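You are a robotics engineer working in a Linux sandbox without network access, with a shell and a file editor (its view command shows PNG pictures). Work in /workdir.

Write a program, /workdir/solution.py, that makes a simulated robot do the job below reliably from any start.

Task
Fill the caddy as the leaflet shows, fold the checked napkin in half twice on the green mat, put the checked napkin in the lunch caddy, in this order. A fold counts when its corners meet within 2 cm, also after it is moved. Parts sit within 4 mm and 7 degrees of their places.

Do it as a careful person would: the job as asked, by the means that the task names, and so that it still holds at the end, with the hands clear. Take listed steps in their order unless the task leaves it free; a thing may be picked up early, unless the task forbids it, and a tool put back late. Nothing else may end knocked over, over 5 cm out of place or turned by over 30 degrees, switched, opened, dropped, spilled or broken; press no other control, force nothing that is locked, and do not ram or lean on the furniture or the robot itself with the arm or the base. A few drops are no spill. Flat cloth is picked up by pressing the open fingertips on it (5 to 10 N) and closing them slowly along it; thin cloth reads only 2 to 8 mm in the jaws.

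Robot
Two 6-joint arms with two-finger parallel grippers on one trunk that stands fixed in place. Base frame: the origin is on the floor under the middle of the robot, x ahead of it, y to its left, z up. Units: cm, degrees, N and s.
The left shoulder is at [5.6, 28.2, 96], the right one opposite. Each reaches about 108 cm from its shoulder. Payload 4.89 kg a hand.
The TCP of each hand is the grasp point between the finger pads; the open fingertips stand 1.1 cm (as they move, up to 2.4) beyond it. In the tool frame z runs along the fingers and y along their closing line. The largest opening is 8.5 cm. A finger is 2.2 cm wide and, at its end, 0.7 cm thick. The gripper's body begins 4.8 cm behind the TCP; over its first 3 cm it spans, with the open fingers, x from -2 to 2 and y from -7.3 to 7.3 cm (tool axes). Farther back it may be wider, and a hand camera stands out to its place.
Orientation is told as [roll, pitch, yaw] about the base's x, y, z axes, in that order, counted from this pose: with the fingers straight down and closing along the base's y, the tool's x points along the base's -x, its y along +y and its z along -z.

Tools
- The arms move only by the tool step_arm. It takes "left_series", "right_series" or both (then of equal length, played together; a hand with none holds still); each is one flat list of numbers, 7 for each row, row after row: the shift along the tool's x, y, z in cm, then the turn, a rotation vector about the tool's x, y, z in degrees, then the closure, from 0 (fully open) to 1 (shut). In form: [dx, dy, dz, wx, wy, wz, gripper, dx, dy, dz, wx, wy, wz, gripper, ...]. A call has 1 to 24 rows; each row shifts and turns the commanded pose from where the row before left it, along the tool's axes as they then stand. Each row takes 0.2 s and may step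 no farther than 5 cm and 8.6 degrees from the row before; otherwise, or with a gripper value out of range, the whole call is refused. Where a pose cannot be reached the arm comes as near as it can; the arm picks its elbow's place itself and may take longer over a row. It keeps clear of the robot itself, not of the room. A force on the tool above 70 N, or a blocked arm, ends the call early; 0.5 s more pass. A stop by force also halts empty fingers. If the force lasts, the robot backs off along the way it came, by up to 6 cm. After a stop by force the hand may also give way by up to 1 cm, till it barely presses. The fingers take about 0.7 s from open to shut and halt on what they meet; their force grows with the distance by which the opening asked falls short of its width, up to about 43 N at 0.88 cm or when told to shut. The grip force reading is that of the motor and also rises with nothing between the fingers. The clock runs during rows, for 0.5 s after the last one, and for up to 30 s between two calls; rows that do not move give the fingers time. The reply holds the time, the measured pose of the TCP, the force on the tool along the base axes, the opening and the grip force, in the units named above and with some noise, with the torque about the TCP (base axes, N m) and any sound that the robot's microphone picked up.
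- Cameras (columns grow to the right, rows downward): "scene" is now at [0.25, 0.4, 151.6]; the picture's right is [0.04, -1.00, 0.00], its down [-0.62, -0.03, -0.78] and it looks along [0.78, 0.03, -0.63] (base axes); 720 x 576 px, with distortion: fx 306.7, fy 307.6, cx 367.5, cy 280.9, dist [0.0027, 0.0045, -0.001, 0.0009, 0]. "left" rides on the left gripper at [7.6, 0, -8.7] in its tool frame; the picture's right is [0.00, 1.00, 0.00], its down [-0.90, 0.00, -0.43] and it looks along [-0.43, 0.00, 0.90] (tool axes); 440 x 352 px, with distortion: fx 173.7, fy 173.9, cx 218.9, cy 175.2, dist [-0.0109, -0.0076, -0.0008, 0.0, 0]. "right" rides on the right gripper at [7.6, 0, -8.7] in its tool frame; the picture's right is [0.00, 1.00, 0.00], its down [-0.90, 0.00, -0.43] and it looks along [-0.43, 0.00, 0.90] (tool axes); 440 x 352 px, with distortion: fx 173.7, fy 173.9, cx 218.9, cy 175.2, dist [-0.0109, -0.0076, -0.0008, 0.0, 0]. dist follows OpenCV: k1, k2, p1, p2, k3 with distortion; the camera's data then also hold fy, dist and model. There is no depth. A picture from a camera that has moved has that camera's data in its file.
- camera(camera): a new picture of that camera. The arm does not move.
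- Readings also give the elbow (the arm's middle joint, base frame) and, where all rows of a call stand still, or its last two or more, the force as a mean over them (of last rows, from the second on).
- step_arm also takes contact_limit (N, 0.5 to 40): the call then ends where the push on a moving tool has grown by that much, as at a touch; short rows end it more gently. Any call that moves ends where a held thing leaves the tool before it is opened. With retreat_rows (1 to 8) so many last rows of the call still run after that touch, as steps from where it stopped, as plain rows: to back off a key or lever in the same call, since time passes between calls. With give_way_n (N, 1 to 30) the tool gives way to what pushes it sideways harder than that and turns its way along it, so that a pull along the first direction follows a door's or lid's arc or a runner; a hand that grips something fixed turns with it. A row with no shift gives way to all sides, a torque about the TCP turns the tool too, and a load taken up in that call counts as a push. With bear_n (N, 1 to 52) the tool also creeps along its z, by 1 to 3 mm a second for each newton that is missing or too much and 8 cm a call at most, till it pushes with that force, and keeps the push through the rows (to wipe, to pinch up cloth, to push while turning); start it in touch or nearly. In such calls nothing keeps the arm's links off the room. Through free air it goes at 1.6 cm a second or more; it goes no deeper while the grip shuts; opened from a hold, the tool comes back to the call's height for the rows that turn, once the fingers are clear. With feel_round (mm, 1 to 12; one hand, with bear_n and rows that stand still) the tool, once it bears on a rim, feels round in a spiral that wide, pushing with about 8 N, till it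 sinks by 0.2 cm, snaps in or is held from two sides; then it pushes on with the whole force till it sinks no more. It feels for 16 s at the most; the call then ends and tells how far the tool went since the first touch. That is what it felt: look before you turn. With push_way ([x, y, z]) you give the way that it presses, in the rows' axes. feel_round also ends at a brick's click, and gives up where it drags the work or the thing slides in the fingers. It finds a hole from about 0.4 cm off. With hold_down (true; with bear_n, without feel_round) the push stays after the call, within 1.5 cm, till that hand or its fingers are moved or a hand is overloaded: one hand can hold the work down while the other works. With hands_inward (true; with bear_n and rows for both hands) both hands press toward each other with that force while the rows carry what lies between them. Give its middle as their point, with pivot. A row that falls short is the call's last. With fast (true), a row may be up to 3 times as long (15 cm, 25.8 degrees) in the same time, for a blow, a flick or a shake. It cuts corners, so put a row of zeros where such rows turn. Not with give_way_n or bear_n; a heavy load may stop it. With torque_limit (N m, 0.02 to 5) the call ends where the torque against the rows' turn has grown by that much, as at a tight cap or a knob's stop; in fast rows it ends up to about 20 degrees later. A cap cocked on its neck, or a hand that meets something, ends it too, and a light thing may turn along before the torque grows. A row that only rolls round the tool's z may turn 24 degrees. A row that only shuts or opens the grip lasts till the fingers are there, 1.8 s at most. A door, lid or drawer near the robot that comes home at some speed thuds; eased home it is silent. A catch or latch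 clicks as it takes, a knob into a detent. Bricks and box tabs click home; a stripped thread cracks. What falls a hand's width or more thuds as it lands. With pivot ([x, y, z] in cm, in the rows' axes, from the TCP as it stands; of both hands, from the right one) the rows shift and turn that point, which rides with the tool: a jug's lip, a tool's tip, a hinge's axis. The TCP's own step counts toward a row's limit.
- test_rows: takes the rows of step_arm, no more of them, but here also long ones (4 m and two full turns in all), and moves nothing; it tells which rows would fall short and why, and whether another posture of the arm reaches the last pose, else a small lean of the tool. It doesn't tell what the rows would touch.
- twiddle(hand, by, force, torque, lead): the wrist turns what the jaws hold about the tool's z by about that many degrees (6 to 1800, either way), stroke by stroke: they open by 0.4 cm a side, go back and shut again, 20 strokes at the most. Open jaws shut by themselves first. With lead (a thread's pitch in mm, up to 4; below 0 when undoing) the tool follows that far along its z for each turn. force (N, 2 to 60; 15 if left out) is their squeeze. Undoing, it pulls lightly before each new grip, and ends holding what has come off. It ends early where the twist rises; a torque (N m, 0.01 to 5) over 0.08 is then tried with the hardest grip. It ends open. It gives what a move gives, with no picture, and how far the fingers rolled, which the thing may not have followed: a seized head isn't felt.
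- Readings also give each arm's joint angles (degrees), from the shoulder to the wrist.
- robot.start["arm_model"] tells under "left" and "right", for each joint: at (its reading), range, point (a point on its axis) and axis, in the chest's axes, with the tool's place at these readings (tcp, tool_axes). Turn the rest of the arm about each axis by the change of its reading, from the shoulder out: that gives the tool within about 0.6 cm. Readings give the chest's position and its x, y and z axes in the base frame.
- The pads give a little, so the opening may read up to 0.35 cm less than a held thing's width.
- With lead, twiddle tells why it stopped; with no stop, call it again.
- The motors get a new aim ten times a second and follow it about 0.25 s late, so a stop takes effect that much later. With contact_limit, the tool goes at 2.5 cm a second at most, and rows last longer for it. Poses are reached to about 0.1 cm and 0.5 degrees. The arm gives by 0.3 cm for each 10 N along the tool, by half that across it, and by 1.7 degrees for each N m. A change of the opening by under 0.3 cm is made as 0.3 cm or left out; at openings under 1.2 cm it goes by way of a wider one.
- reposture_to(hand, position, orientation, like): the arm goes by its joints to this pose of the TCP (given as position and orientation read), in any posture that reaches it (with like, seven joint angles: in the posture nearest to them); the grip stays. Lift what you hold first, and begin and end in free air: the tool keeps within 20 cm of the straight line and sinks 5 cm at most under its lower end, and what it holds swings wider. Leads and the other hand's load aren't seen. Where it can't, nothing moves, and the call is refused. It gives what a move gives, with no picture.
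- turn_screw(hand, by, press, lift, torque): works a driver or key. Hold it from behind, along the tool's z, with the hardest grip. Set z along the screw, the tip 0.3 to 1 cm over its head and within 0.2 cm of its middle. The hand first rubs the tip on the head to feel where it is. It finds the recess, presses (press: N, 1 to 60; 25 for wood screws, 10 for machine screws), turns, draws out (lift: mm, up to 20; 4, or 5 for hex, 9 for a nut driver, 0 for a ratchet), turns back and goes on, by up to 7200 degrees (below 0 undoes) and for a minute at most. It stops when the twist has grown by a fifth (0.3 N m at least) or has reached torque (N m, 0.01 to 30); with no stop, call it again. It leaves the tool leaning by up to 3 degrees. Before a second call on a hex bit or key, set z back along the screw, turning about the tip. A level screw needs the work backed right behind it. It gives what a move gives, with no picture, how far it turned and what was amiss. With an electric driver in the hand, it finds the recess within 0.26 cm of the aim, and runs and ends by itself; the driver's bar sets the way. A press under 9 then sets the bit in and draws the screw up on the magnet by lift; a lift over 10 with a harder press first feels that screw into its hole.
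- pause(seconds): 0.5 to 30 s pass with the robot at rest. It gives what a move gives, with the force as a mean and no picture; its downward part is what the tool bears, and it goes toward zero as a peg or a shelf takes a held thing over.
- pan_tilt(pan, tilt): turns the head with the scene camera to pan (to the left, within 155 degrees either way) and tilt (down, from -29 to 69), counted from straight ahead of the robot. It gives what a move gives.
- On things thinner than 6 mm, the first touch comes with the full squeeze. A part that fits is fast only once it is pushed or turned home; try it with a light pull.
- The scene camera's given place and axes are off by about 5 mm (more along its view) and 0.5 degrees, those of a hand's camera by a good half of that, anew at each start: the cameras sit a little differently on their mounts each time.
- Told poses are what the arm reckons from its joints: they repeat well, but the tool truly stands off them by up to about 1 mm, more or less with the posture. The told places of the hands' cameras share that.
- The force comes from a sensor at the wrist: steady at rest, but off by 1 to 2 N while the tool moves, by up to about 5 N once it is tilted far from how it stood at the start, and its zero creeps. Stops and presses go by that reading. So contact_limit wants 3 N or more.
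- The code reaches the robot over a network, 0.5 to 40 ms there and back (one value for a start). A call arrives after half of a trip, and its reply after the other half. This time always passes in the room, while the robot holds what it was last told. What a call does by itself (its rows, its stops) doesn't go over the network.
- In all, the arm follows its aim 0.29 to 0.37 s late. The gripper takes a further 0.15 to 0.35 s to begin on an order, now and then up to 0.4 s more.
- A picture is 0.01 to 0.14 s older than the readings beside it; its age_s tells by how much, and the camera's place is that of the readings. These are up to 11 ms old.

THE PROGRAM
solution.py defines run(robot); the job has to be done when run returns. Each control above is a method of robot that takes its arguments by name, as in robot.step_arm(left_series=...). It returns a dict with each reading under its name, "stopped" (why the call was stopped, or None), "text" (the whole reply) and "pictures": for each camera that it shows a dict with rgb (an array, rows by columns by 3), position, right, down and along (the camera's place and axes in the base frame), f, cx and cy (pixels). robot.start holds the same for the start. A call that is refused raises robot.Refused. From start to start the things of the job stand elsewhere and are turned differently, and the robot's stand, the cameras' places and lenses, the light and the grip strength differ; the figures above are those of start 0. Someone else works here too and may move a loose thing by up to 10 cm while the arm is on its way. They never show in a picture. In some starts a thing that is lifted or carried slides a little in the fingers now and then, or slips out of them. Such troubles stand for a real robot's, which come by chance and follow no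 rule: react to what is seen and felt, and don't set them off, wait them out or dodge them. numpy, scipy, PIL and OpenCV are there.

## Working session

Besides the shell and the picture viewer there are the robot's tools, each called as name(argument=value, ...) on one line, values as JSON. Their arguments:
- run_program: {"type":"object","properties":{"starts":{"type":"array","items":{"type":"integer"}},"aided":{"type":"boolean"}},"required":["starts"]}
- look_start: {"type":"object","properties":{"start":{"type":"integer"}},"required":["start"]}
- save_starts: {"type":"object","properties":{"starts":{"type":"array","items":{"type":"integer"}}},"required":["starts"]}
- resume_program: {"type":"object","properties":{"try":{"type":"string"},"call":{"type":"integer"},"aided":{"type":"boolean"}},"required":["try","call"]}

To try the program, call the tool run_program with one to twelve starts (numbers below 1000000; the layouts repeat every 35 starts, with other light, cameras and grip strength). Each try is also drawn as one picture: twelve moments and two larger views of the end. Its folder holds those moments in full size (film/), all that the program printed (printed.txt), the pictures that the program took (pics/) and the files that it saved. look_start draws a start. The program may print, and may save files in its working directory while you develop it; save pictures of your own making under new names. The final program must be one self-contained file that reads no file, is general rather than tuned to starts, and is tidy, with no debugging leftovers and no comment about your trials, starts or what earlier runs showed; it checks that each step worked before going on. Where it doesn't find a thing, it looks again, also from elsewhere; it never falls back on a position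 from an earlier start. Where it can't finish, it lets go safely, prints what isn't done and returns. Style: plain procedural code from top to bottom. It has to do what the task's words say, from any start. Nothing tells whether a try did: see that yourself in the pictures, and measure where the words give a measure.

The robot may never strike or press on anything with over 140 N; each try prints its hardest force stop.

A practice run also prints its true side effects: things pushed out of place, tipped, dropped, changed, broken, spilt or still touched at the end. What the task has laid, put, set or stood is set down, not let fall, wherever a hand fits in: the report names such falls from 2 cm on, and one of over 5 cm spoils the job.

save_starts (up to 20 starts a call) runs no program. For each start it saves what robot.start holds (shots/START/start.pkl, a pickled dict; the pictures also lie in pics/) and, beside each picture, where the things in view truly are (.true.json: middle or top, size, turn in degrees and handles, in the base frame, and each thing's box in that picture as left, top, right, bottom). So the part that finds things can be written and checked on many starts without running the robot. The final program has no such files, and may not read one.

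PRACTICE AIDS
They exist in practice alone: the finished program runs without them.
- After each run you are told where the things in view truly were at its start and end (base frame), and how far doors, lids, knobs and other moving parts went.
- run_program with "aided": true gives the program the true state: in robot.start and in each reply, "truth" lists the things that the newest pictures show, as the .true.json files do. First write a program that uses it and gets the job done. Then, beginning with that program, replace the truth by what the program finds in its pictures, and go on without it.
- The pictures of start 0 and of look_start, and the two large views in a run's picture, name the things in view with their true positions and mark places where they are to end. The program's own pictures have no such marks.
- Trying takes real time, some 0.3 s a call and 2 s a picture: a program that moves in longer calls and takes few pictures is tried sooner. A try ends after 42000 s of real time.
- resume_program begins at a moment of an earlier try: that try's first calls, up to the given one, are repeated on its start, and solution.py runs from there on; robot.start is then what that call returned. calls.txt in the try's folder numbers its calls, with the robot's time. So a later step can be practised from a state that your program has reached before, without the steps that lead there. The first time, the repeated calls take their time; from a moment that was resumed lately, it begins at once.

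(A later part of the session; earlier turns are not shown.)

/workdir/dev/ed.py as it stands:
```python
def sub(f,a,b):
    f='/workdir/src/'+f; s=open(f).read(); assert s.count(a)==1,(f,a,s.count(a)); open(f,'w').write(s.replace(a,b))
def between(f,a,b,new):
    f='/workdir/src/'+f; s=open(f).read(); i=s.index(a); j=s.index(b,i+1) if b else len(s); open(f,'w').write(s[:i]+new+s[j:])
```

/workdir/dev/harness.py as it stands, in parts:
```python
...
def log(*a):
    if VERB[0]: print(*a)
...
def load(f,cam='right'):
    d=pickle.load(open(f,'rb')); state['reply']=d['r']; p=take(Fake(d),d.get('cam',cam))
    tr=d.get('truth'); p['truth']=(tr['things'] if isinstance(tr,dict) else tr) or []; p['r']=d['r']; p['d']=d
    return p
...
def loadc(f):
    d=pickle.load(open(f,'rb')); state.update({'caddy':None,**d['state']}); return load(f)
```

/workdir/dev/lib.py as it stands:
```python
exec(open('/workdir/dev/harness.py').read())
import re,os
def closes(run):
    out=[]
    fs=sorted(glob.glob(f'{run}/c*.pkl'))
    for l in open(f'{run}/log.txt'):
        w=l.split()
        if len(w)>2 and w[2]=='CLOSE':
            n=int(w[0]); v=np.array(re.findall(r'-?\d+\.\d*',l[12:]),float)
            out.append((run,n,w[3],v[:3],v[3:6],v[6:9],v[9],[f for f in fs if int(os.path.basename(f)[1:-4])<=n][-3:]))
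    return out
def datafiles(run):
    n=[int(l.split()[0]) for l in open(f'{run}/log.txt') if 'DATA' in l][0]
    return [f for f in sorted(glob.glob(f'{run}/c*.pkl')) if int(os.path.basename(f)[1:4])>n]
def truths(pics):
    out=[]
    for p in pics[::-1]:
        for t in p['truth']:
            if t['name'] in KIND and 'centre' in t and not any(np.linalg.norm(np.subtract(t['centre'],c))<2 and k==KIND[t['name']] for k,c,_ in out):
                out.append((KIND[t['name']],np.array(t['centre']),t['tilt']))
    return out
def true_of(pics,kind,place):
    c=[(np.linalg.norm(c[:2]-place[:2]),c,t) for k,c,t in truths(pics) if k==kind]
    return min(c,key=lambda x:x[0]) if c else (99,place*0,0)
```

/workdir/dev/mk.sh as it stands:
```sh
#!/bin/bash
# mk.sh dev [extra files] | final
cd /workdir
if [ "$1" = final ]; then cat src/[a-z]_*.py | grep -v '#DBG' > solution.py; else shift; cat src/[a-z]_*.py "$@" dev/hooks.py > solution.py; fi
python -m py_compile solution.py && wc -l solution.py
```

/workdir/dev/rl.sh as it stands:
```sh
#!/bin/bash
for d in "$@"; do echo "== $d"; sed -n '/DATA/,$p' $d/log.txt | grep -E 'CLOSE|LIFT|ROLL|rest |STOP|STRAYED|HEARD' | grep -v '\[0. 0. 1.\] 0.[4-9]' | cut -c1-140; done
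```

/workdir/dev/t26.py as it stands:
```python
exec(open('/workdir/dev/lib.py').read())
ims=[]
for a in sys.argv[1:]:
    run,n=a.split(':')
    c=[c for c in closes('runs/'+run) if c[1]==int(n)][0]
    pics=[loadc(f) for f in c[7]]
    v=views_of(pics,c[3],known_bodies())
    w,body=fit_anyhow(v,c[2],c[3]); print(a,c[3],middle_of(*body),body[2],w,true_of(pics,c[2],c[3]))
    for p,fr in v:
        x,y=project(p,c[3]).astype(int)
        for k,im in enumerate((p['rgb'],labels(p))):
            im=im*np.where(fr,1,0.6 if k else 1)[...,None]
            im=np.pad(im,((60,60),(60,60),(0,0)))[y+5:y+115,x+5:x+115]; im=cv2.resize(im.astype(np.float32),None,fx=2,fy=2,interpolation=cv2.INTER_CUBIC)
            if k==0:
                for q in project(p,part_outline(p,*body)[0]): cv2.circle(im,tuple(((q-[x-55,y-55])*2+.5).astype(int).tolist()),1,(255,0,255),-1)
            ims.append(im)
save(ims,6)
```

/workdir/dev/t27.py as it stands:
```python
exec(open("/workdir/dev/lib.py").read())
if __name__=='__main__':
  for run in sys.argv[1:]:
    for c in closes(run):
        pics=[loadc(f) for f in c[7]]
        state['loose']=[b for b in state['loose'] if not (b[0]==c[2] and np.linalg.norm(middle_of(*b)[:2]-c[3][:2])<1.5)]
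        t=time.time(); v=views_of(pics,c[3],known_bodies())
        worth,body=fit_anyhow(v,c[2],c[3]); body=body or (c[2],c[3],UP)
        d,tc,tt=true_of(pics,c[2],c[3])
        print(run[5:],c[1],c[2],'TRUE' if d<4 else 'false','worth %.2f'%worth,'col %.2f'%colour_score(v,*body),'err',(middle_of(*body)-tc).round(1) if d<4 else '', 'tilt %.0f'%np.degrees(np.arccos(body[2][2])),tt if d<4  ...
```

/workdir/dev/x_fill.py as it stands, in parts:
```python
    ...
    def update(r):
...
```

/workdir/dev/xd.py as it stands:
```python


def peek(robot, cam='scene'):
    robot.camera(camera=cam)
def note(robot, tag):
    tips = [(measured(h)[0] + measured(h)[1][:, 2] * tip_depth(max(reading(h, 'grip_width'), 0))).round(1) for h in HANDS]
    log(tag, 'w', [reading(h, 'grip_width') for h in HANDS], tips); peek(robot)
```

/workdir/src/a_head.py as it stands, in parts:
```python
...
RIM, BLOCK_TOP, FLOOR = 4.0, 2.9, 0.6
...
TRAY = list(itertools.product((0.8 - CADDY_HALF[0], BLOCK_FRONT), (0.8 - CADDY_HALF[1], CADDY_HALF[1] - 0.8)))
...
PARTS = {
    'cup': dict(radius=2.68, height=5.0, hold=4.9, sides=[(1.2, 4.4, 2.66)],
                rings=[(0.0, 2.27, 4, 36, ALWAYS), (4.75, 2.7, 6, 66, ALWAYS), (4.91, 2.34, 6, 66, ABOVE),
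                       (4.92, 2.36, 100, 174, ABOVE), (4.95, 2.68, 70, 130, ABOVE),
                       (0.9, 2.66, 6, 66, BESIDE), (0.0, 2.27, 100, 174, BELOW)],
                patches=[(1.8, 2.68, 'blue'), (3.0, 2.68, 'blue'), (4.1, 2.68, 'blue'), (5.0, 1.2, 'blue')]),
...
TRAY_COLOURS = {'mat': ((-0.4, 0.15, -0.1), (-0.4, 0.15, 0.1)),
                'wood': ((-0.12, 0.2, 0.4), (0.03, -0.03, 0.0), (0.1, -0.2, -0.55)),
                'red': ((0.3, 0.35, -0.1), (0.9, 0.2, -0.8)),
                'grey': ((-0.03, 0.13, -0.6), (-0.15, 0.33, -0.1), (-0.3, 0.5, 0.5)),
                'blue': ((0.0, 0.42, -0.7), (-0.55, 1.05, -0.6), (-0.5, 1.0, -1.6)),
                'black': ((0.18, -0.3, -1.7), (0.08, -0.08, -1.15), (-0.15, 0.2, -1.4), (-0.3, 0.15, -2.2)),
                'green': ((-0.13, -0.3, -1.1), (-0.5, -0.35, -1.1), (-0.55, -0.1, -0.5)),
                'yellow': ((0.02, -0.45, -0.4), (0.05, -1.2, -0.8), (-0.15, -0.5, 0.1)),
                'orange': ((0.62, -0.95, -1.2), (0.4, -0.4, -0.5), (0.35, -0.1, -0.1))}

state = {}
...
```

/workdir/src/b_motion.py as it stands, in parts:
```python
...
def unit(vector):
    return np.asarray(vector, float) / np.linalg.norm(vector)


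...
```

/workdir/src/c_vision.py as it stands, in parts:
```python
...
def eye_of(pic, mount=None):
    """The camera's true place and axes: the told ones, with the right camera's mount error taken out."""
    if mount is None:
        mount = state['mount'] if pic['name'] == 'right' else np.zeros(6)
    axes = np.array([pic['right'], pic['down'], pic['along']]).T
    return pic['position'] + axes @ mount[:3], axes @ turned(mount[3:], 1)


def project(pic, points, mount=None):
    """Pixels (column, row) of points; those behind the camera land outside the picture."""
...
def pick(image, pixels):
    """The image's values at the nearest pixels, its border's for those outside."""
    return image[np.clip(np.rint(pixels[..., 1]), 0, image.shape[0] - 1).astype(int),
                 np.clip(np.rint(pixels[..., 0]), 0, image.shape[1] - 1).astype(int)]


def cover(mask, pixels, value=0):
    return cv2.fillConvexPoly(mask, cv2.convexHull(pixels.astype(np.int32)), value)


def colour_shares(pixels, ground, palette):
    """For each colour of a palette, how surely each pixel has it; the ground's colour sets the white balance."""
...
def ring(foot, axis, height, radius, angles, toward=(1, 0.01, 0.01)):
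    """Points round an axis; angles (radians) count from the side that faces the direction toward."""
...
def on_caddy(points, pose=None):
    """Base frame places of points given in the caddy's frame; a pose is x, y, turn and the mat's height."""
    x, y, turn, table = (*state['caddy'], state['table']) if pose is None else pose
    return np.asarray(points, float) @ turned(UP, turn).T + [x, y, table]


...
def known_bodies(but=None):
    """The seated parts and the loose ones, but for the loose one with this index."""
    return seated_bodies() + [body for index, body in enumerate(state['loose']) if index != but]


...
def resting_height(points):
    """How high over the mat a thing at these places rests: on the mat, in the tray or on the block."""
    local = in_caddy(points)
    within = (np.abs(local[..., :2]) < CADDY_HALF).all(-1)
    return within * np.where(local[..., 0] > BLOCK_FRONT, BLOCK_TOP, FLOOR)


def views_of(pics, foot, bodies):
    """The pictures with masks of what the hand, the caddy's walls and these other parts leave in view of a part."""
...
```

```bash
cd /workdir; dev/rl.sh runs/032_*
```

```text
== runs/032_start405
 60  105.0 CLOSE pepper [81.37 -5.42 76.13] -> [82.79 -6.02 76.67] [-0.11 -0.98  0.16] 0.26
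 67  119.4 CLOSE pepper [ 78.57 -35.82  75.53] -> [ 81.69 -35.11  75.39] [-0.97  0.23 -0.01] 0.11
 74  133.6 CLOSE dill [66.97  0.58 75.53] -> [65.8   0.21 75.45] [-0.99  0.09  0.07] 0.42
 80  147.2 CLOSE matches [ 80.17 -35.02  75.53] -> [ 83.34 -35.59  75.51] [ 0.96 -0.27  0.03] 0.61
 93  169.6 CLOSE pepper [80.97 -5.82 76.13] -> [82.86 -6.01 76.57] [-0.06 -0.99  0.09] 0.23
100  183.6 CLOSE pepper [57.37 27.78 75.53] -> [55.03 28.84 76.4 ] [-0.06  0.99  0.15] 0.13
106  195.6 CLOSE pepper [57.37 33.38 75.53] -> [54.51 36.55 80.68] [-0.32 -0.02  0.95] 0.12
116  218.4 CLOSE pepper [80.97 -5.42 76.13] -> [82.63 -7.61 76.16] [ 0.03 -1.   -0.04] 0.32
123  233.0 CLOSE pepper [ 78.97 -36.62  75.53] -> [ 0. -0.  0.] [0. 0. 1.] 0.00
129  246.9 CLOSE pepper [57.37 27.78 75.53] -> [54.52 31.36 75.36] [ 0.98 -0.08  0.18] 0.13
129  246.9 ROLL dill [ 0.09  1.   -0.  ]
155  294.7 CLOSE pepper [81.38 -5.41 76.13] -> [82.48 -7.53 76.37] [ 0.09 -0.99 -0.1 ] 0.28
161  307.2 CLOSE pepper [64.58  0.19 75.53] -> [65.48  0.34 75.17] [-0.25  0.97  0.08] 0.19
169  323.4 CLOSE pepper [ 72.18 -46.21  75.53] -> [ 69.14 -49.24  80.09] [ 0.14 -0.96 -0.23] 0.12
176  337.6 CLOSE dill [65.38  2.19 75.53] -> [65.84  2.3  75.49] [-0.99  0.12 -0.  ] 0.49
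184  352.8 CLOSE matches [ 80.18 -35.01  75.53] -> [ 83.37 -35.58  75.5 ] [ 0.96 -0.28  0.03] 0.57
197  375.2 CLOSE pepper [80.98 -5.81 76.13] -> [82.84 -6.05 76.59] [-0.06 -0.99  0.09] 0.25
204  389.8 CLOSE pepper [65.38 -0.21 75.53] -> [ 0. -0.  0.] [0. 0. 1.] 0.00
210  402.4 CLOSE pepper [ 83.78 -12.21  76.13] -> [ 82.96 -13.11  76.49] [-0.01  1.    0.  ] 0.20
220  421.7 CLOSE pepper [80.98 -5.41 76.13] -> [82.78 -6.02 76.67] [-0.11 -0.98  0.17] 0.29
226  433.6 CLOSE pepper [65.38 -0.21 75.53] -> [63.63 -1.98 77.92] [0. 0. 1.] 0.00
233  446.9 CLOSE pepper [ 83.78 -12.21  76.13] -> [82.25 -9.49 77.7 ] [-0.5  -0.23  0.83] 0.19
233  446.9 LIFT dill [63.32  2.8  76.99] heading -6.01 z [ 0.56 -0.17 -0.81] y [ 0.1   0.98 -0.14] 4.92
238  461.9 rest dill ways (True False) lean -55.35 367 (6.18 ([ 70.87 -15.57  80.45] 70.00))
257  497.4 CLOSE pepper [81.38 -5.83 76.13] -> [82.84 -5.84 75.9 ] [-0.08 -0.99  0.1 ] 0.29
264  511.4 CLOSE pepper [ 78.58 -36.23  75.53] -> [ 81.89 -34.99  74.47] [-0.98  0.17  0.07] 0.06
271  523.8 CLOSE matches [ 80.18 -35.03  75.53] -> [ 83.35 -35.56  75.51] [ 0.96 -0.28  0.04] 0.63
284  545.5 CLOSE pepper [80.98 -5.83 76.13] -> [81.91 -4.88 78.04] [ 0.45  0.56 -0.69] 0.16
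290  557.7 CLOSE pepper [57.38 28.57 75.53] -> [55.38 29.48 75.76] [0.96 0.   0.27] 0.11
296  569.5 CLOSE pepper [57.38 33.37 75.53] -> [54.37 35.97 81.06] [-0.34  0.08  0.94] 0.13
306  591.5 CLOSE pepper [80.98 -5.43 76.13] -> [82.7  -7.62 76.12] [ 0.01 -1.   -0.02] 0.28
313  605.6 CLOSE pepper [ 78.98 -36.63  75.53] -> [ 0. -0.  0.] [0. 0. 1.] 0.00
320  620.5 CLOSE pepper [57.38 28.57 75.53] -> [54.86 29.62 77.32] [0. 0. 1.] 0.13
325  637.6 rest oil ways (True) lean 19.70 554 (6.28 ([76.48 -8.99 81.14] 20.00))
343  668.8 CLOSE pepper [81.43 -4.97 76.13] -> [81.52 -5.29 78.62] [-0.46 -0.55  0.7 ] 0.24
350  682.5 CLOSE matches [ 80.63 -34.57  75.53] -> [ 83.34 -35.58  75.49] [ 0.96 -0.26  0.04] 0.55
363  704.4 CLOSE pepper [81.43 -4.97 76.13] -> [82.06 -6.3  77.78] [-0.17 -0.93  0.32] 0.28
369  716.3 CLOSE pepper [80.23 -9.37 76.13] -> [82.45 -7.17 77.25] [ 0.25 -0.88 -0.41] 0.21
376  729.9 CLOSE pepper [57.43 33.43 75.53] -> [55.77 36.37 77.32] [0. 0. 1.] 0.12
386  751.9 CLOSE pepper [81.03 -4.97 76.13] -> [81.37 -5.3  78.64] [-0.49 -0.55  0.68] 0.22
393  766.3 CLOSE pepper [108.23 -48.17  75.53] -> [111.05 -51.96  78.48] [ 0.36 -0.88 -0.32] 0.16
400  780.7 CLOSE pepper [ 79.03 -36.97  75.53] -> [ 0. -0.  0.] [0. 0. 1.] 0.00
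400  780.7 ROLL matches [ 0.26  0.96 -0.  ]
426  828.0 CLOSE pepper [81.42 -5.01 76.13] -> [81.47 -5.29 78.64] [-0.48 -0.54  0.69] 0.23
432  842.0 CLOSE pepper [ 72.22 -46.21  75.53] -> [ 72.19 -49.02  80.11] [ 0.14 -0.93 -0.33] 0.16
438  853.5 CLOSE matches [ 81.42 -33.01  75.53] -> [ 83.82 -33.76  75.49] [ 0.97 -0.25  0.04] 0.56
451  877.9 CLOSE pepper [81.02 -5.01 76.13] -> [81.48 -4.73 78.49] [-0.52 -0.45  0.73] 0.22
458  895.3 CLOSE pepper [ 57.42 -49.81  75.53] -> [ 56.35 -52.01  80.86] [-0.57  0.24  0.78] 0.16
466  912.9 CLOSE pepper [79.82 -9.41 76.13] -> [81.33 -6.   77.84] [-0.59 -0.63  0.51] 0.19
477  936.9 CLOSE pepper [81.02 -5.01 76.13] -> [81.6  -4.49 78.35] [ 0.53  0.36 -0.77] 0.17
483  951.3 CLOSE pepper [108.22 -48.21  75.53] -> [110.86 -48.55  79.94] [-0.88 -0.01  0.48] 0.15
490  969.0 CLOSE pepper [ 57.42 -49.81  75.53] -> [ 56.11 -49.15  77.32] [0. 0. 1.] 0.15
490  969.0 LIFT matches [ 85.91 -34.51  77.05] heading -13.70 z [-0.38  0.22 -0.9 ] y [0.23 0.96 0.14] 4.10
496  986.5 rest matches ways (True False) lean 62.80 88 (5.60 ([ 80.16 -18.32  80.63] 120.00))
515 1027.5 CLOSE pepper [81.43 -5.02 76.13] -> [82.47 -7.36 77.17] [ 0.2  -0.93 -0.32] 0.27
527 1055.0 CLOSE pepper [81.43 -5.02 76.13] -> [82.13 -6.29 77.65] [-0.15 -0.96  0.24] 0.30
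533 1069.3 CLOSE pepper [80.23 -9.42 76.13] -> [82.48 -7.17 77.27] [ 0.23 -0.88 -0.42] 0.22
541 1086.2 CLOSE pepper [108.23 -47.82  75.53] -> [111.27 -48.52  77.32] [0. 0. 1.] 0.14
551 1105.9 CLOSE pepper [81.43 -5.02 76.13] -> [82.09 -6.23 77.79] [-0.14 -0.95  0.27] 0.26
557 1121.5 CLOSE pepper [108.23 -48.22  75.53] -> [111.64 -48.51  79.55] [ 0.91 -0.03 -0.41] 0.15
564 1137.7 CLOSE pepper [80.23 -9.42 76.13] -> [82.58 -7.59 76.22] [ 0.05 -1.   -0.05] 0.19
== runs/032_start422
 53   85.5 CLOSE salt [69.5  10.63 75.68] -> [69.47 10.62 75.63] [-0.46  0.89 -0.02] 0.65
 59   97.8 LIFT salt [68.8  11.89 76.76] heading -62.00 z [ 0.33 -0.62 -0.71] y [0.88 0.47 0.  ] 4.92
 64  115.4 rest salt ways (True False) lean -45.91 554 (6.24 ([ 71.36 -16.26  79.43] 40.00))
== runs/032_start423
 69  119.2 CLOSE cup [72.97  0.48 76.58] -> [73.33  0.19 76.47] [ 0.68 -0.73  0.04] 0.64
 85  149.1 LIFT cup [73.54 -0.03 76.48] heading 134.00 z [-0.29  0.3  -0.91] y [-0.72 -0.69  0.  ] 6.26
 90  168.7 rest cup ways (True False) lean -63.24 459 (6.08 ([ 73.36 -13.95  77.35] -60.00))
== runs/032_start424
 60  101.1 CLOSE cup [ 86.11 -15.98  77.05] -> [ 84.8  -15.63  76.97] [0.93 0.37 0.01] 0.66
 60  101.1 LIFT cup [ 85.09 -15.54  77.15] heading 22.10 z [-0.05  0.13 -0.99] y [-0.37  0.92  0.14] 7.16
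 65  115.9 rest cup ways (False) lean 89.19 222 (3.11 ([ 78.66 -16.94  77.29] 60.00))
 84  149.2 CLOSE cup [ 77.69 -17.6   77.05] -> [ 78.65 -17.33  76.91] [0.49 0.87 0.03] 0.64
 91  161.3 LIFT cup [ 78.89 -16.8   77.2 ] heading 61.79 z [-0.25 -0.67 -0.7 ] y [-0.87  0.47 -0.14] 7.16
 96  177.6 rest cup ways (True False) lean 43.45 276 (6.08 ([72.19 17.75 76.75] 10.00))
 97  182.6 STOP stopped in row 10 (right hand): the held thing left the tool; the commanded pose is now the measured one
113  204.2 CLOSE cup [ 70.89 -19.22  77.05] -> [ 71.69 -19.51  76.92] [0.   1.   0.03] 0.60
113  204.2 ROLL cup [ 1. -0. -0.]
140  251.6 CLOSE cup [ 73.3  -19.59  77.05] -> [ 74.05 -19.51  76.93] [0.   1.   0.02] 0.59
140  251.6 LIFT cup [ 74.23 -18.55  77.57] heading 90.36 z [-0.19 -0.71 -0.68] y [-0.96 -0.01  0.28] 7.16
146  270.3 rest cup ways (True False) lean 43.45 337 (6.10 ([71.87 17.59 77.16] 20.00))
== runs/032_start425
 80  149.8 CLOSE cup [ 67.52 -15.32  77.21] -> [ 67.33 -14.76  76.98] [0.37 0.93 0.02] 0.59
 86  162.0 CLOSE oil [ 71.92 -11.32  76.53] -> [ 74.95 -10.27  76.38] [0.94 0.35 0.01] 0.74
107  203.8 CLOSE matches [ 69.12 -19.32  76.09] -> [ 71.39 -17.2   76.06] [-0.6  -0.8   0.01] 0.73
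107  203.8 ROLL matches [ 0.8 -0.6 -0. ]
134  252.9 CLOSE cup [ 67.5  -15.3   77.21] -> [ 67.37 -14.75  76.98] [0.38 0.93 0.02] 0.68
140  264.9 CLOSE oil [ 71.9  -11.3   76.53] -> [ 74.93 -10.3   76.44] [0.94 0.35 0.01] 0.72
161  306.3 CLOSE matches [ 70.7  -20.1   76.09] -> [ 72.94 -18.36  76.06] [-0.59 -0.81  0.02] 0.79
161  306.3 LIFT matches [ 71.61 -20.52  77.54] heading 53.81 z [ 0.25  0.53 -0.81] y [-0.8   0.58  0.14] 5.00
167  325.3 rest matches ways (True False) lean -53.53 239 (6.18 ([ 77.01 -20.74  80.8 ] 70.00))
185  359.9 CLOSE cup [ 67.11 -14.91  77.21] -> [ 67.38 -14.73  76.97] [0.37 0.93 0.02] 0.68
193  373.3 CLOSE oil [ 71.91 -11.31  76.53] -> [ 74.96 -10.26  76.39] [0.94 0.34 0.02] 0.78
206  397.8 LIFT cup [ 68.08 -14.33  78.11] heading -109.34 z [-0.45 -0.1  -0.89] y [ 0.86 -0.3  -0.41] 7.16
211  417.0 rest cup ways (False) lean -73.91 119 (2.67 ([ 79.79 -40.73  77.75] 110.00))
230  457.9 CLOSE cup [ 78.7  -40.11  76.61] -> [ 79.61 -40.33  76.41] [ 0.32 -0.95  0.03] 0.64
237  470.5 CLOSE oil [ 71.9  -11.71  76.53] -> [ 74.94 -10.26  76.41] [0.94 0.34 0.01] 0.76
244  483.3 LIFT cup [ 79.71 -40.62  76.42] heading -70.00 z [-0.24  0.66 -0.71] y [ 0.94  0.34 -0.  ] 7.16
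249  501.3 rest cup ways (True False) lean 43.24 90 (5.69 ([ 79.57 -40.15  76.65] 110.00))
269  541.7 CLOSE oil [ 71.89 -11.72  76.53] -> [ 74.97 -10.26  76.35] [0.94 0.34 0.02] 0.76
284  568.5 ROLL oil [ 0.34 -0.94  0.  ]
311  617.5 CLOSE oil [ 72.71 -14.11  76.53] -> [ 76.01 -13.11  76.43] [0.94 0.35 0.01] 0.72
317  629.4 LIFT oil [ 76.29 -13.    77.12] heading 22.00 z [ 0.  0. -1.] y [-0.37  0.93  0.  ] 5.80
322  644.9 rest oil ways (False) lean 89.50 99 (2.24 ([ 70.69 -13.91  77.24] 50.00))
341  677.8 CLOSE oil [ 67.89 -16.53  76.53] -> [ 70.53 -14.24  76.35] [0.65 0.76 0.02] 0.64
353  703.1 LIFT oil [ 71.11 -13.54  77.22] heading 50.00 z [-0.37 -0.44 -0.82] y [-0.77  0.64  0.  ] 5.80
358  719.6 rest oil ways (True False) lean 53.56 145 (5.85 ([ 69.82 -13.77  80.32] -30.00))
== runs/032_start426
 74  132.9 CLOSE cup [81.07  5.59 76.61] -> [80.46  4.92 79.88] [0.01 0.52 0.85] 0.59
 87  159.6 CLOSE pepper [77.87  5.59 75.49] -> [76.05  6.04 80.36] [-0.15  0.49  0.86] 0.18
 93  174.0 CLOSE pepper [ 71.07 -29.61  75.49] -> [ 70.28 -29.57  77.9 ] [-0.85 -0.24  0.47] 0.05
106  201.7 CLOSE matches [ 72.27 -31.21  75.49] -> [ 73.15 -29.38  75.51] [0.38 0.92 0.05] 0.76
106  201.7 LIFT cup [80.46  5.08 80.14] heading 83.16 z [ 0.05 -0.18 -0.98] y [-0.99  0.12 -0.07] 7.16
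112  220.1 rest cup ways () lean 21.65 1 (0.00 None)
128  243.1 CLOSE cup [81.07  5.57 76.61] -> [80.47  4.98 79.86] [0.01 0.51 0.86] 0.59
142  269.5 CLOSE pepper [77.87  5.57 75.49] -> [0. 0. 0.] [0. 0. 1.] 0.00
149  284.4 CLOSE pepper [ 71.07 -29.23  75.49] -> [ 71.56 -30.65  77.1 ] [-0.22  0.63  0.74] 0.10
163  312.4 CLOSE matches [ 72.27 -31.23  75.49] -> [ 73.16 -29.39  75.48] [0.38 0.93 0.05] 0.78
163  312.4 LIFT cup [80.47  5.14 80.12] heading 83.12 z [ 0.05 -0.18 -0.98] y [-0.99  0.12 -0.07] 7.16
168  329.6 rest cup ways (True) lean 21.12 518 (6.28 ([70.46 -8.02 77.43] 20.00))
194  379.0 CLOSE matches [ 72.25 -31.23  75.49] -> [ 73.16 -29.39  75.46] [0.38 0.93 0.04] 0.76
194  379.0 LIFT matches [ 72.54 -31.42  76.98] heading 66.34 z [ 0.09  0.5  -0.86] y [-0.91  0.4   0.14] 4.10
199  393.9 rest matches ways (False) lean 117.28 48 (2.98 ([65.85 21.29 77.18] -40.00))
225  442.4 CLOSE matches [66.26 20.35 75.49] -> [67.56 19.78 75.46] [ 0.78 -0.63  0.01] 0.74
225  442.4 LIFT matches [68.37 19.14 76.73] heading -38.00 z [-0.39  0.31 -0.87] y [0.62 0.79 0.  ] 5.00
230  457.9 rest matches ways (True False) lean 59.15 155 (4.22 ([ 74.22 -30.96  78.76] 130.00))
```

```bash
cd /workdir; python dev/t26.py 032_start405:60 032_start405:116 032_start405:197 032_start405:343
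```

```text
032_start405:60 [81.37 -5.42 76.13] [82.79 -6.02 76.68] [-0.11 -0.98  0.16] 0.26204181018326783 (np.float64(2.468866136508822), array([82.7, -7.5, 76.2]), 89)
032_start405:116 [80.97 -5.42 76.13] [82.63 -7.61 76.16] [ 0.03 -1.   -0.04] 0.32065557446764525 (np.float64(2.7054204848784624), array([82.7, -7.5, 76.2]), 89)
032_start405:197 [80.98 -5.81 76.13] [82.83 -6.05 76.59] [-0.06 -0.99  0.09] 0.2537168846809708 (np.float64(2.4113274352522094), array([82.7, -7.5, 76.2]), 89)
032_start405:343 [81.43 -4.97 76.13] [81.52 -5.29 78.62] [-0.46 -0.55  0.7 ] 0.2520850541173197 (np.float64(2.8308655920053836), array([82.7, -7.5, 76.2]), 89)
```

View /workdir/dev/a.png

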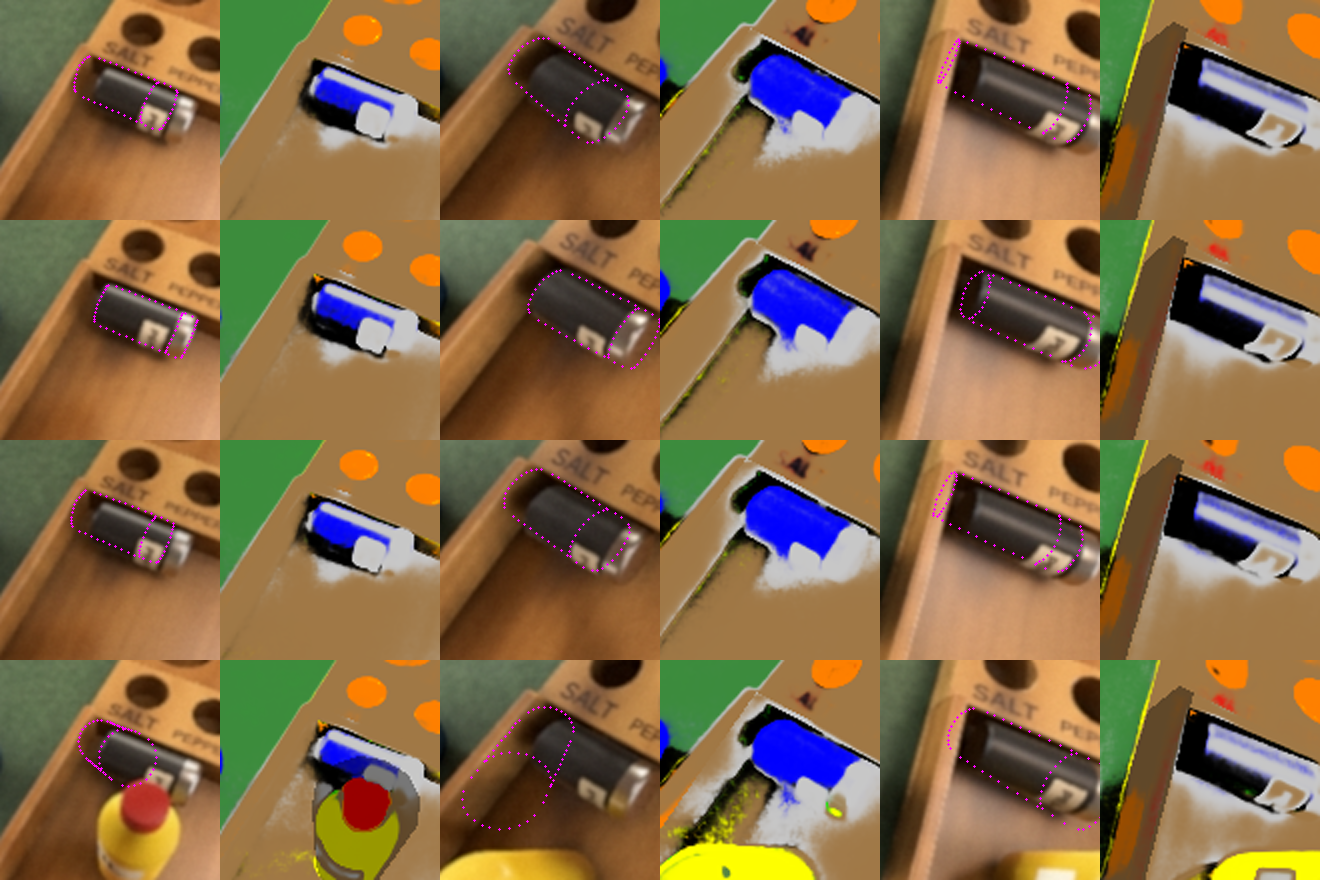

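```bash
cd /workdir; cat > dev/t30.py <<'E'
exec(open('/workdir/dev/lib.py').read())
pts={k:[] for k in ('salt','pepper','dill','matches','cup','oil')}
def add(p,b):
    state.update(p['d']['state'])
    rgb=cv2.GaussianBlur(p['rgb'],(0,0),.6)
    tray=cover(0*p['free'],project(p,on_caddy([(x,y,RIM) for x,y in TRAY])),1)*p['free']>0
    if tray.sum()<2000: return
    ref=np.median(rgb[tray],0); tw=eye_of(p)[0]-b[1]
    if np.linalg.norm(np.cross(unit(tw),b[2]))<0.4: return
    v=views_of([p],b[1],known_bodies())[0][1]*tray
    for h,r,c in PARTS[b[0]]['patches'][:3]:
        q=project(p,ring(b[1],b[2],h,r,(-.7,-.35,0,.35,.7),tw)); l=np.log((pick(rgb,q)[pick(v,q)>0]+6)/(ref+6))
        pts[b[0]]+=[(*a,b[2][2]>.99) for a in np.stack([l[...,0]-l[...,1],l[...,2]-l[...,1],l.mean(-1)],-1)]
for run in sorted(glob.glob('runs/029_*')+glob.glob('runs/03[0-2]_*')):
    for c in closes(run):
        if not (58<c[4][0]<90 and abs(c[4][1]+14)<20) or c[6]<0.3 and '030' not in run: continue
        ds=[pickle.load(open(f,'rb')) for f in c[7]]; state.update(ds[0]['state'])
        if resting_height(c[4])!=FLOOR: continue
        pics=[loadc(f) for f in c[7]]; d,tc,tt=true_of(pics,c[2],c[4])
        if d<0.45:
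            for p in pics: add(p,(c[2],c[4]-c[5]*PARTS[c[2]]['height']/2,unit(c[5])))
pickle.dump(pts,open('dev/tray_shades.pkl','wb'))
E
cat > dev/t31.py <<'E'
exec(open('/workdir/dev/lib.py').read())
pts=pickle.load(open('dev/tray_shades.pkl','rb'))
for k,a in pts.items():
    a=np.array(a)
    for up in (1,0):
        s=a[a[:,3]==up,:3]
        if len(s):
            g=s[:,2]-(s[:,0]+s[:,1])/3; px=106*np.exp(np.stack([g+s[:,0],g,g+s[:,1]],-1))-6
            sh=colour_shares(px.astype(np.float32),np.full(3,100.),TRAY_COLOURS)
            print(k,'standing' if up else 'lying',len(s),np.percentile(s,[10,50,90],axis=0).round(2).tolist(),{n:round(float(v.mean()),2) for n,v in sh.items() if v.mean()>.05})
E
python dev/t30.py; python dev/t31.py
```

```text
salt standing 135 [[-0.23, 0.03, -0.67], [-0.1, 0.22, -0.27], [0.03, 0.43, 0.21]] {'wood': 0.14, 'grey': 0.81}
pepper standing 135 [[0.04, -0.37, -1.74], [0.12, -0.15, -1.28], [0.2, 0.04, -0.89]] {'wood': 0.06, 'black': 0.9}
pepper lying 45 [[-0.34, 0.3, -1.29], [-0.23, 0.41, -0.77], [-0.11, 0.54, -0.26]] {'grey': 0.25, 'blue': 0.49, 'black': 0.25}
dill standing 135 [[-0.45, -0.44, -1.42], [-0.24, -0.35, -0.95], [-0.05, -0.22, -0.68]] {'green': 0.92}
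dill lying 45 [[-0.7, -0.18, -0.78], [-0.63, 0.01, -0.28], [-0.48, 0.26, 0.08]] {'mat': 0.22, 'green': 0.77}
matches standing 135 [[0.4, -1.0, -1.24], [0.48, -0.72, -0.83], [0.6, -0.54, -0.57]] {'orange': 0.99}
matches lying 134 [[0.01, -0.72, -0.84], [0.33, -0.23, -0.06], [0.53, 0.06, 0.23]] {'wood': 0.32, 'orange': 0.66}
cup standing 450 [[-0.3, 0.17, -0.91], [-0.08, 0.43, -0.56], [0.06, 0.84, -0.22]] {'grey': 0.35, 'blue': 0.6}
cup lying 675 [[-0.81, 0.67, -0.64], [-0.68, 0.85, -0.32], [-0.45, 1.03, 0.01]] {'grey': 0.08, 'blue': 0.92}
oil standing 45 [[-0.09, -1.05, -1.08], [0.1, -0.75, -0.59], [0.18, -0.3, -0.1]] {'wood': 0.15, 'yellow': 0.81}
oil lying 400 [[-0.26, -1.19, -0.55], [-0.11, -0.69, -0.08], [0.02, -0.21, 0.21]] {'wood': 0.06, 'yellow': 0.9}
```

```bash
cd /workdir; python - <<'E'
exec(open('/workdir/dev/ed.py').read())
sub('a_head.py',"'blue': ((0.0, 0.42, -0.7), (-0.55, 1.05, -0.6), (-0.5, 1.0, -1.6)),","'blue': ((0.03, 0.3, -0.7), (-0.15, 0.75, -0.65), (-0.7, 0.9, -0.3), (-0.5, 1.0, -1.6)),")
sub('a_head.py',"(-0.15, 0.2, -1.4), (-0.3, 0.15, -2.2)),","(-0.15, 0.2, -1.4), (-0.25, 0.44, -0.6)),")
sub('a_head.py',"(-0.55, -0.1, -0.5)),","(-0.62, 0.05, -0.25)),")
sub('a_head.py',"(0.4, -0.4, -0.5), (0.35, -0.1, -0.1))}","(0.4, -0.4, -0.5), (0.28, -0.08, 0.05))}")
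E
python dev/t31.py | sed 's/\[\[.*\]\]//'; python dev/t26.py 032_start405:60 032_start405:116 032_start405:197 032_start405:343 032_start405:426 032_start405:515 | cut -c1-130
```

```text
salt standing 135  {'wood': 0.14, 'grey': 0.78, 'black': 0.07}
pepper standing 135  {'wood': 0.06, 'black': 0.9}
pepper lying 45  {'grey': 0.12, 'black': 0.85}
dill standing 135  {'green': 0.92}
dill lying 45  {'mat': 0.13, 'green': 0.87}
matches standing 135  {'orange': 0.99}
matches lying 134  {'wood': 0.27, 'orange': 0.71}
cup standing 450  {'grey': 0.25, 'blue': 0.67, 'black': 0.07}
cup lying 675  {'grey': 0.06, 'blue': 0.93}
oil standing 45  {'wood': 0.15, 'yellow': 0.81}
oil lying 400  {'wood': 0.06, 'yellow': 0.9}
032_start405:60 [81.37 -5.42 76.13] [82.71 -7.65 76.1 ] [-0.02 -1.   -0.01] 0.4377071966247193 (np.float64(2.468866136508822), arr
032_start405:116 [80.97 -5.42 76.13] [82.68 -7.55 76.14] [-0.04 -1.    0.05] 0.3946041877540382 (np.float64(2.7054204848784624), a
032_start405:197 [80.98 -5.81 76.13] [82.69 -7.64 76.11] [-0.01 -1.   -0.01] 0.4742606724422682 (np.float64(2.4113274352522094), a
032_start405:343 [81.43 -4.97 76.13] [82.66 -7.61 76.13] [ 0.01 -1.   -0.02] 0.46722317104022604 (np.float64(2.8308655920053836), 
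032_start405:426 [81.42 -5.01 76.13] [82.91 -7.59 76.16] [-0.07 -1.   -0.04] 0.2779601313750716 (np.float64(2.7997321300438736), a
032_start405:515 [81.43 -5.02 76.13] [83.01 -6.42 76.29] [-0.01  1.    0.02] 0.25697212057626456 (np.float64(2.7862699079593836), 
```

```bash
cd /workdir; python dev/t27.py runs/030_start41[02] | cut -c1-110; sed -n '/^ 91 /,/^10[0-3] /p' runs/032_start424/log.txt | grep -v both | cut -c1-170 | head -20
```

```text
030_start410 91 cup TRUE worth 0.73 col 0.76 err [-0.2  0.1 -0.1] tilt 0 0 yaw 0 8s
030_start410 100 matches TRUE worth 0.88 col 1.00 err [-0.2  0.1 -0.1] tilt 0 0 yaw 0 7s
030_start410 110 dill TRUE worth 0.84 col 0.97 err [-0.2  0.1 -0. ] tilt 0 0 yaw 0 8s
030_start410 119 salt TRUE worth 0.75 col 0.80 err [-0.2  0.  -0. ] tilt 0 0 yaw 0 9s
030_start410 129 pepper TRUE worth 0.76 col 0.87 err [-0.1  0.1 -0. ] tilt 0 0 yaw 0 9s
030_start412 86 matches TRUE worth 0.92 col 1.00 err [ 0.1 -0.2  0.1] tilt 0 0 yaw 0 8s
030_start412 95 dill TRUE worth 0.65 col 0.97 err [ 0.  -0.2  0.1] tilt 0 0 yaw 0 8s
030_start412 104 pepper TRUE worth 0.76 col 0.89 err [ 0.1 -0.1  0.1] tilt 0 0 yaw 0 7s
030_start412 112 salt TRUE worth 0.55 col 0.61 err [ 0.1 -0.1  0.1] tilt 0 0 yaw 0 6s
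 91  161.3    true cup (78.70 -17.20 77.30) rel [ -3.71 -23.34 -10.84] tilt 90 yaw 150.00
 91  161.3 CLOSE cup [84.09 -6.8  77.05] -> [82.66 -7.47 76.87] [0. 0. 1.] 0.63
 91  161.3 LOOSE ((matches [ 80.31 -34.39] 1.00) (oil [ 87.81 -32.55] 1.00) (cup [81.44  3.81] 1.00) (cup [ 86.01 -39.74] 1.00) (salt [71.56  4.51] 1.00) (pepper [93.97  
 91  161.3 LIFT cup [ 78.89 -16.8   77.2 ] heading 61.79 z [-0.25 -0.67 -0.7 ] y [-0.87  0.47 -0.14] 7.16
 93  175.8 at it w (8.51 7.23) ([ 58.   50.1 102.9] [ 78.5 -18.   76.1])
 95  175.8    true cup (78.70 -17.20 77.30) rel [-0.18 -0.28  0.05] tilt 90 yaw 150.00
 96  177.6 rest cup ways (True False) lean 43.45 276 (6.08 ([72.19 17.75 76.75] 10.00))
 97  182.6 STOP stopped in row 10 (right hand): the held thing left the tool; the commanded pose is now the measured one
 97  182.6 set down w (8.51 4.54) ([ 58.   50.1 102.9] [ 76.9 -14.4  89. ])
102  188.1    true cup (71.90 -19.40 77.20) rel [ -7.59  -6.22 -24.63] tilt 90 yaw -180.00
```

```bash
cd /workdir; ls runs/027_start302 | head; cat dev/ev.sh; dev/mk.sh dev dev/xd.py; python -c "
used=[0,1,4,11,18,36,37,38,39,41,43,46,53,100,101,102,103,104,105,200,201,302,304,306,313]
print(sorted(set(range(35))-{u%35 for u in used}))"
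```

```text
calls.txt
film
film.png
pics
printed.txt
solution.py
#!/bin/bash
for d in "$@"; do echo "== $d $(tail -1 $d/printed.txt)"; grep -E 'STOP|STRAYED.*\(.+\)|RETRY|HEARD|SET ASIDE|OTHER|PUT BACK|END' $d/log.txt | cut -c1-150; done
1634 solution.py
[5, 7, 9, 10, 12, 13, 14, 15, 16, 17, 19, 20, 21, 23, 27, 28, 29]
```

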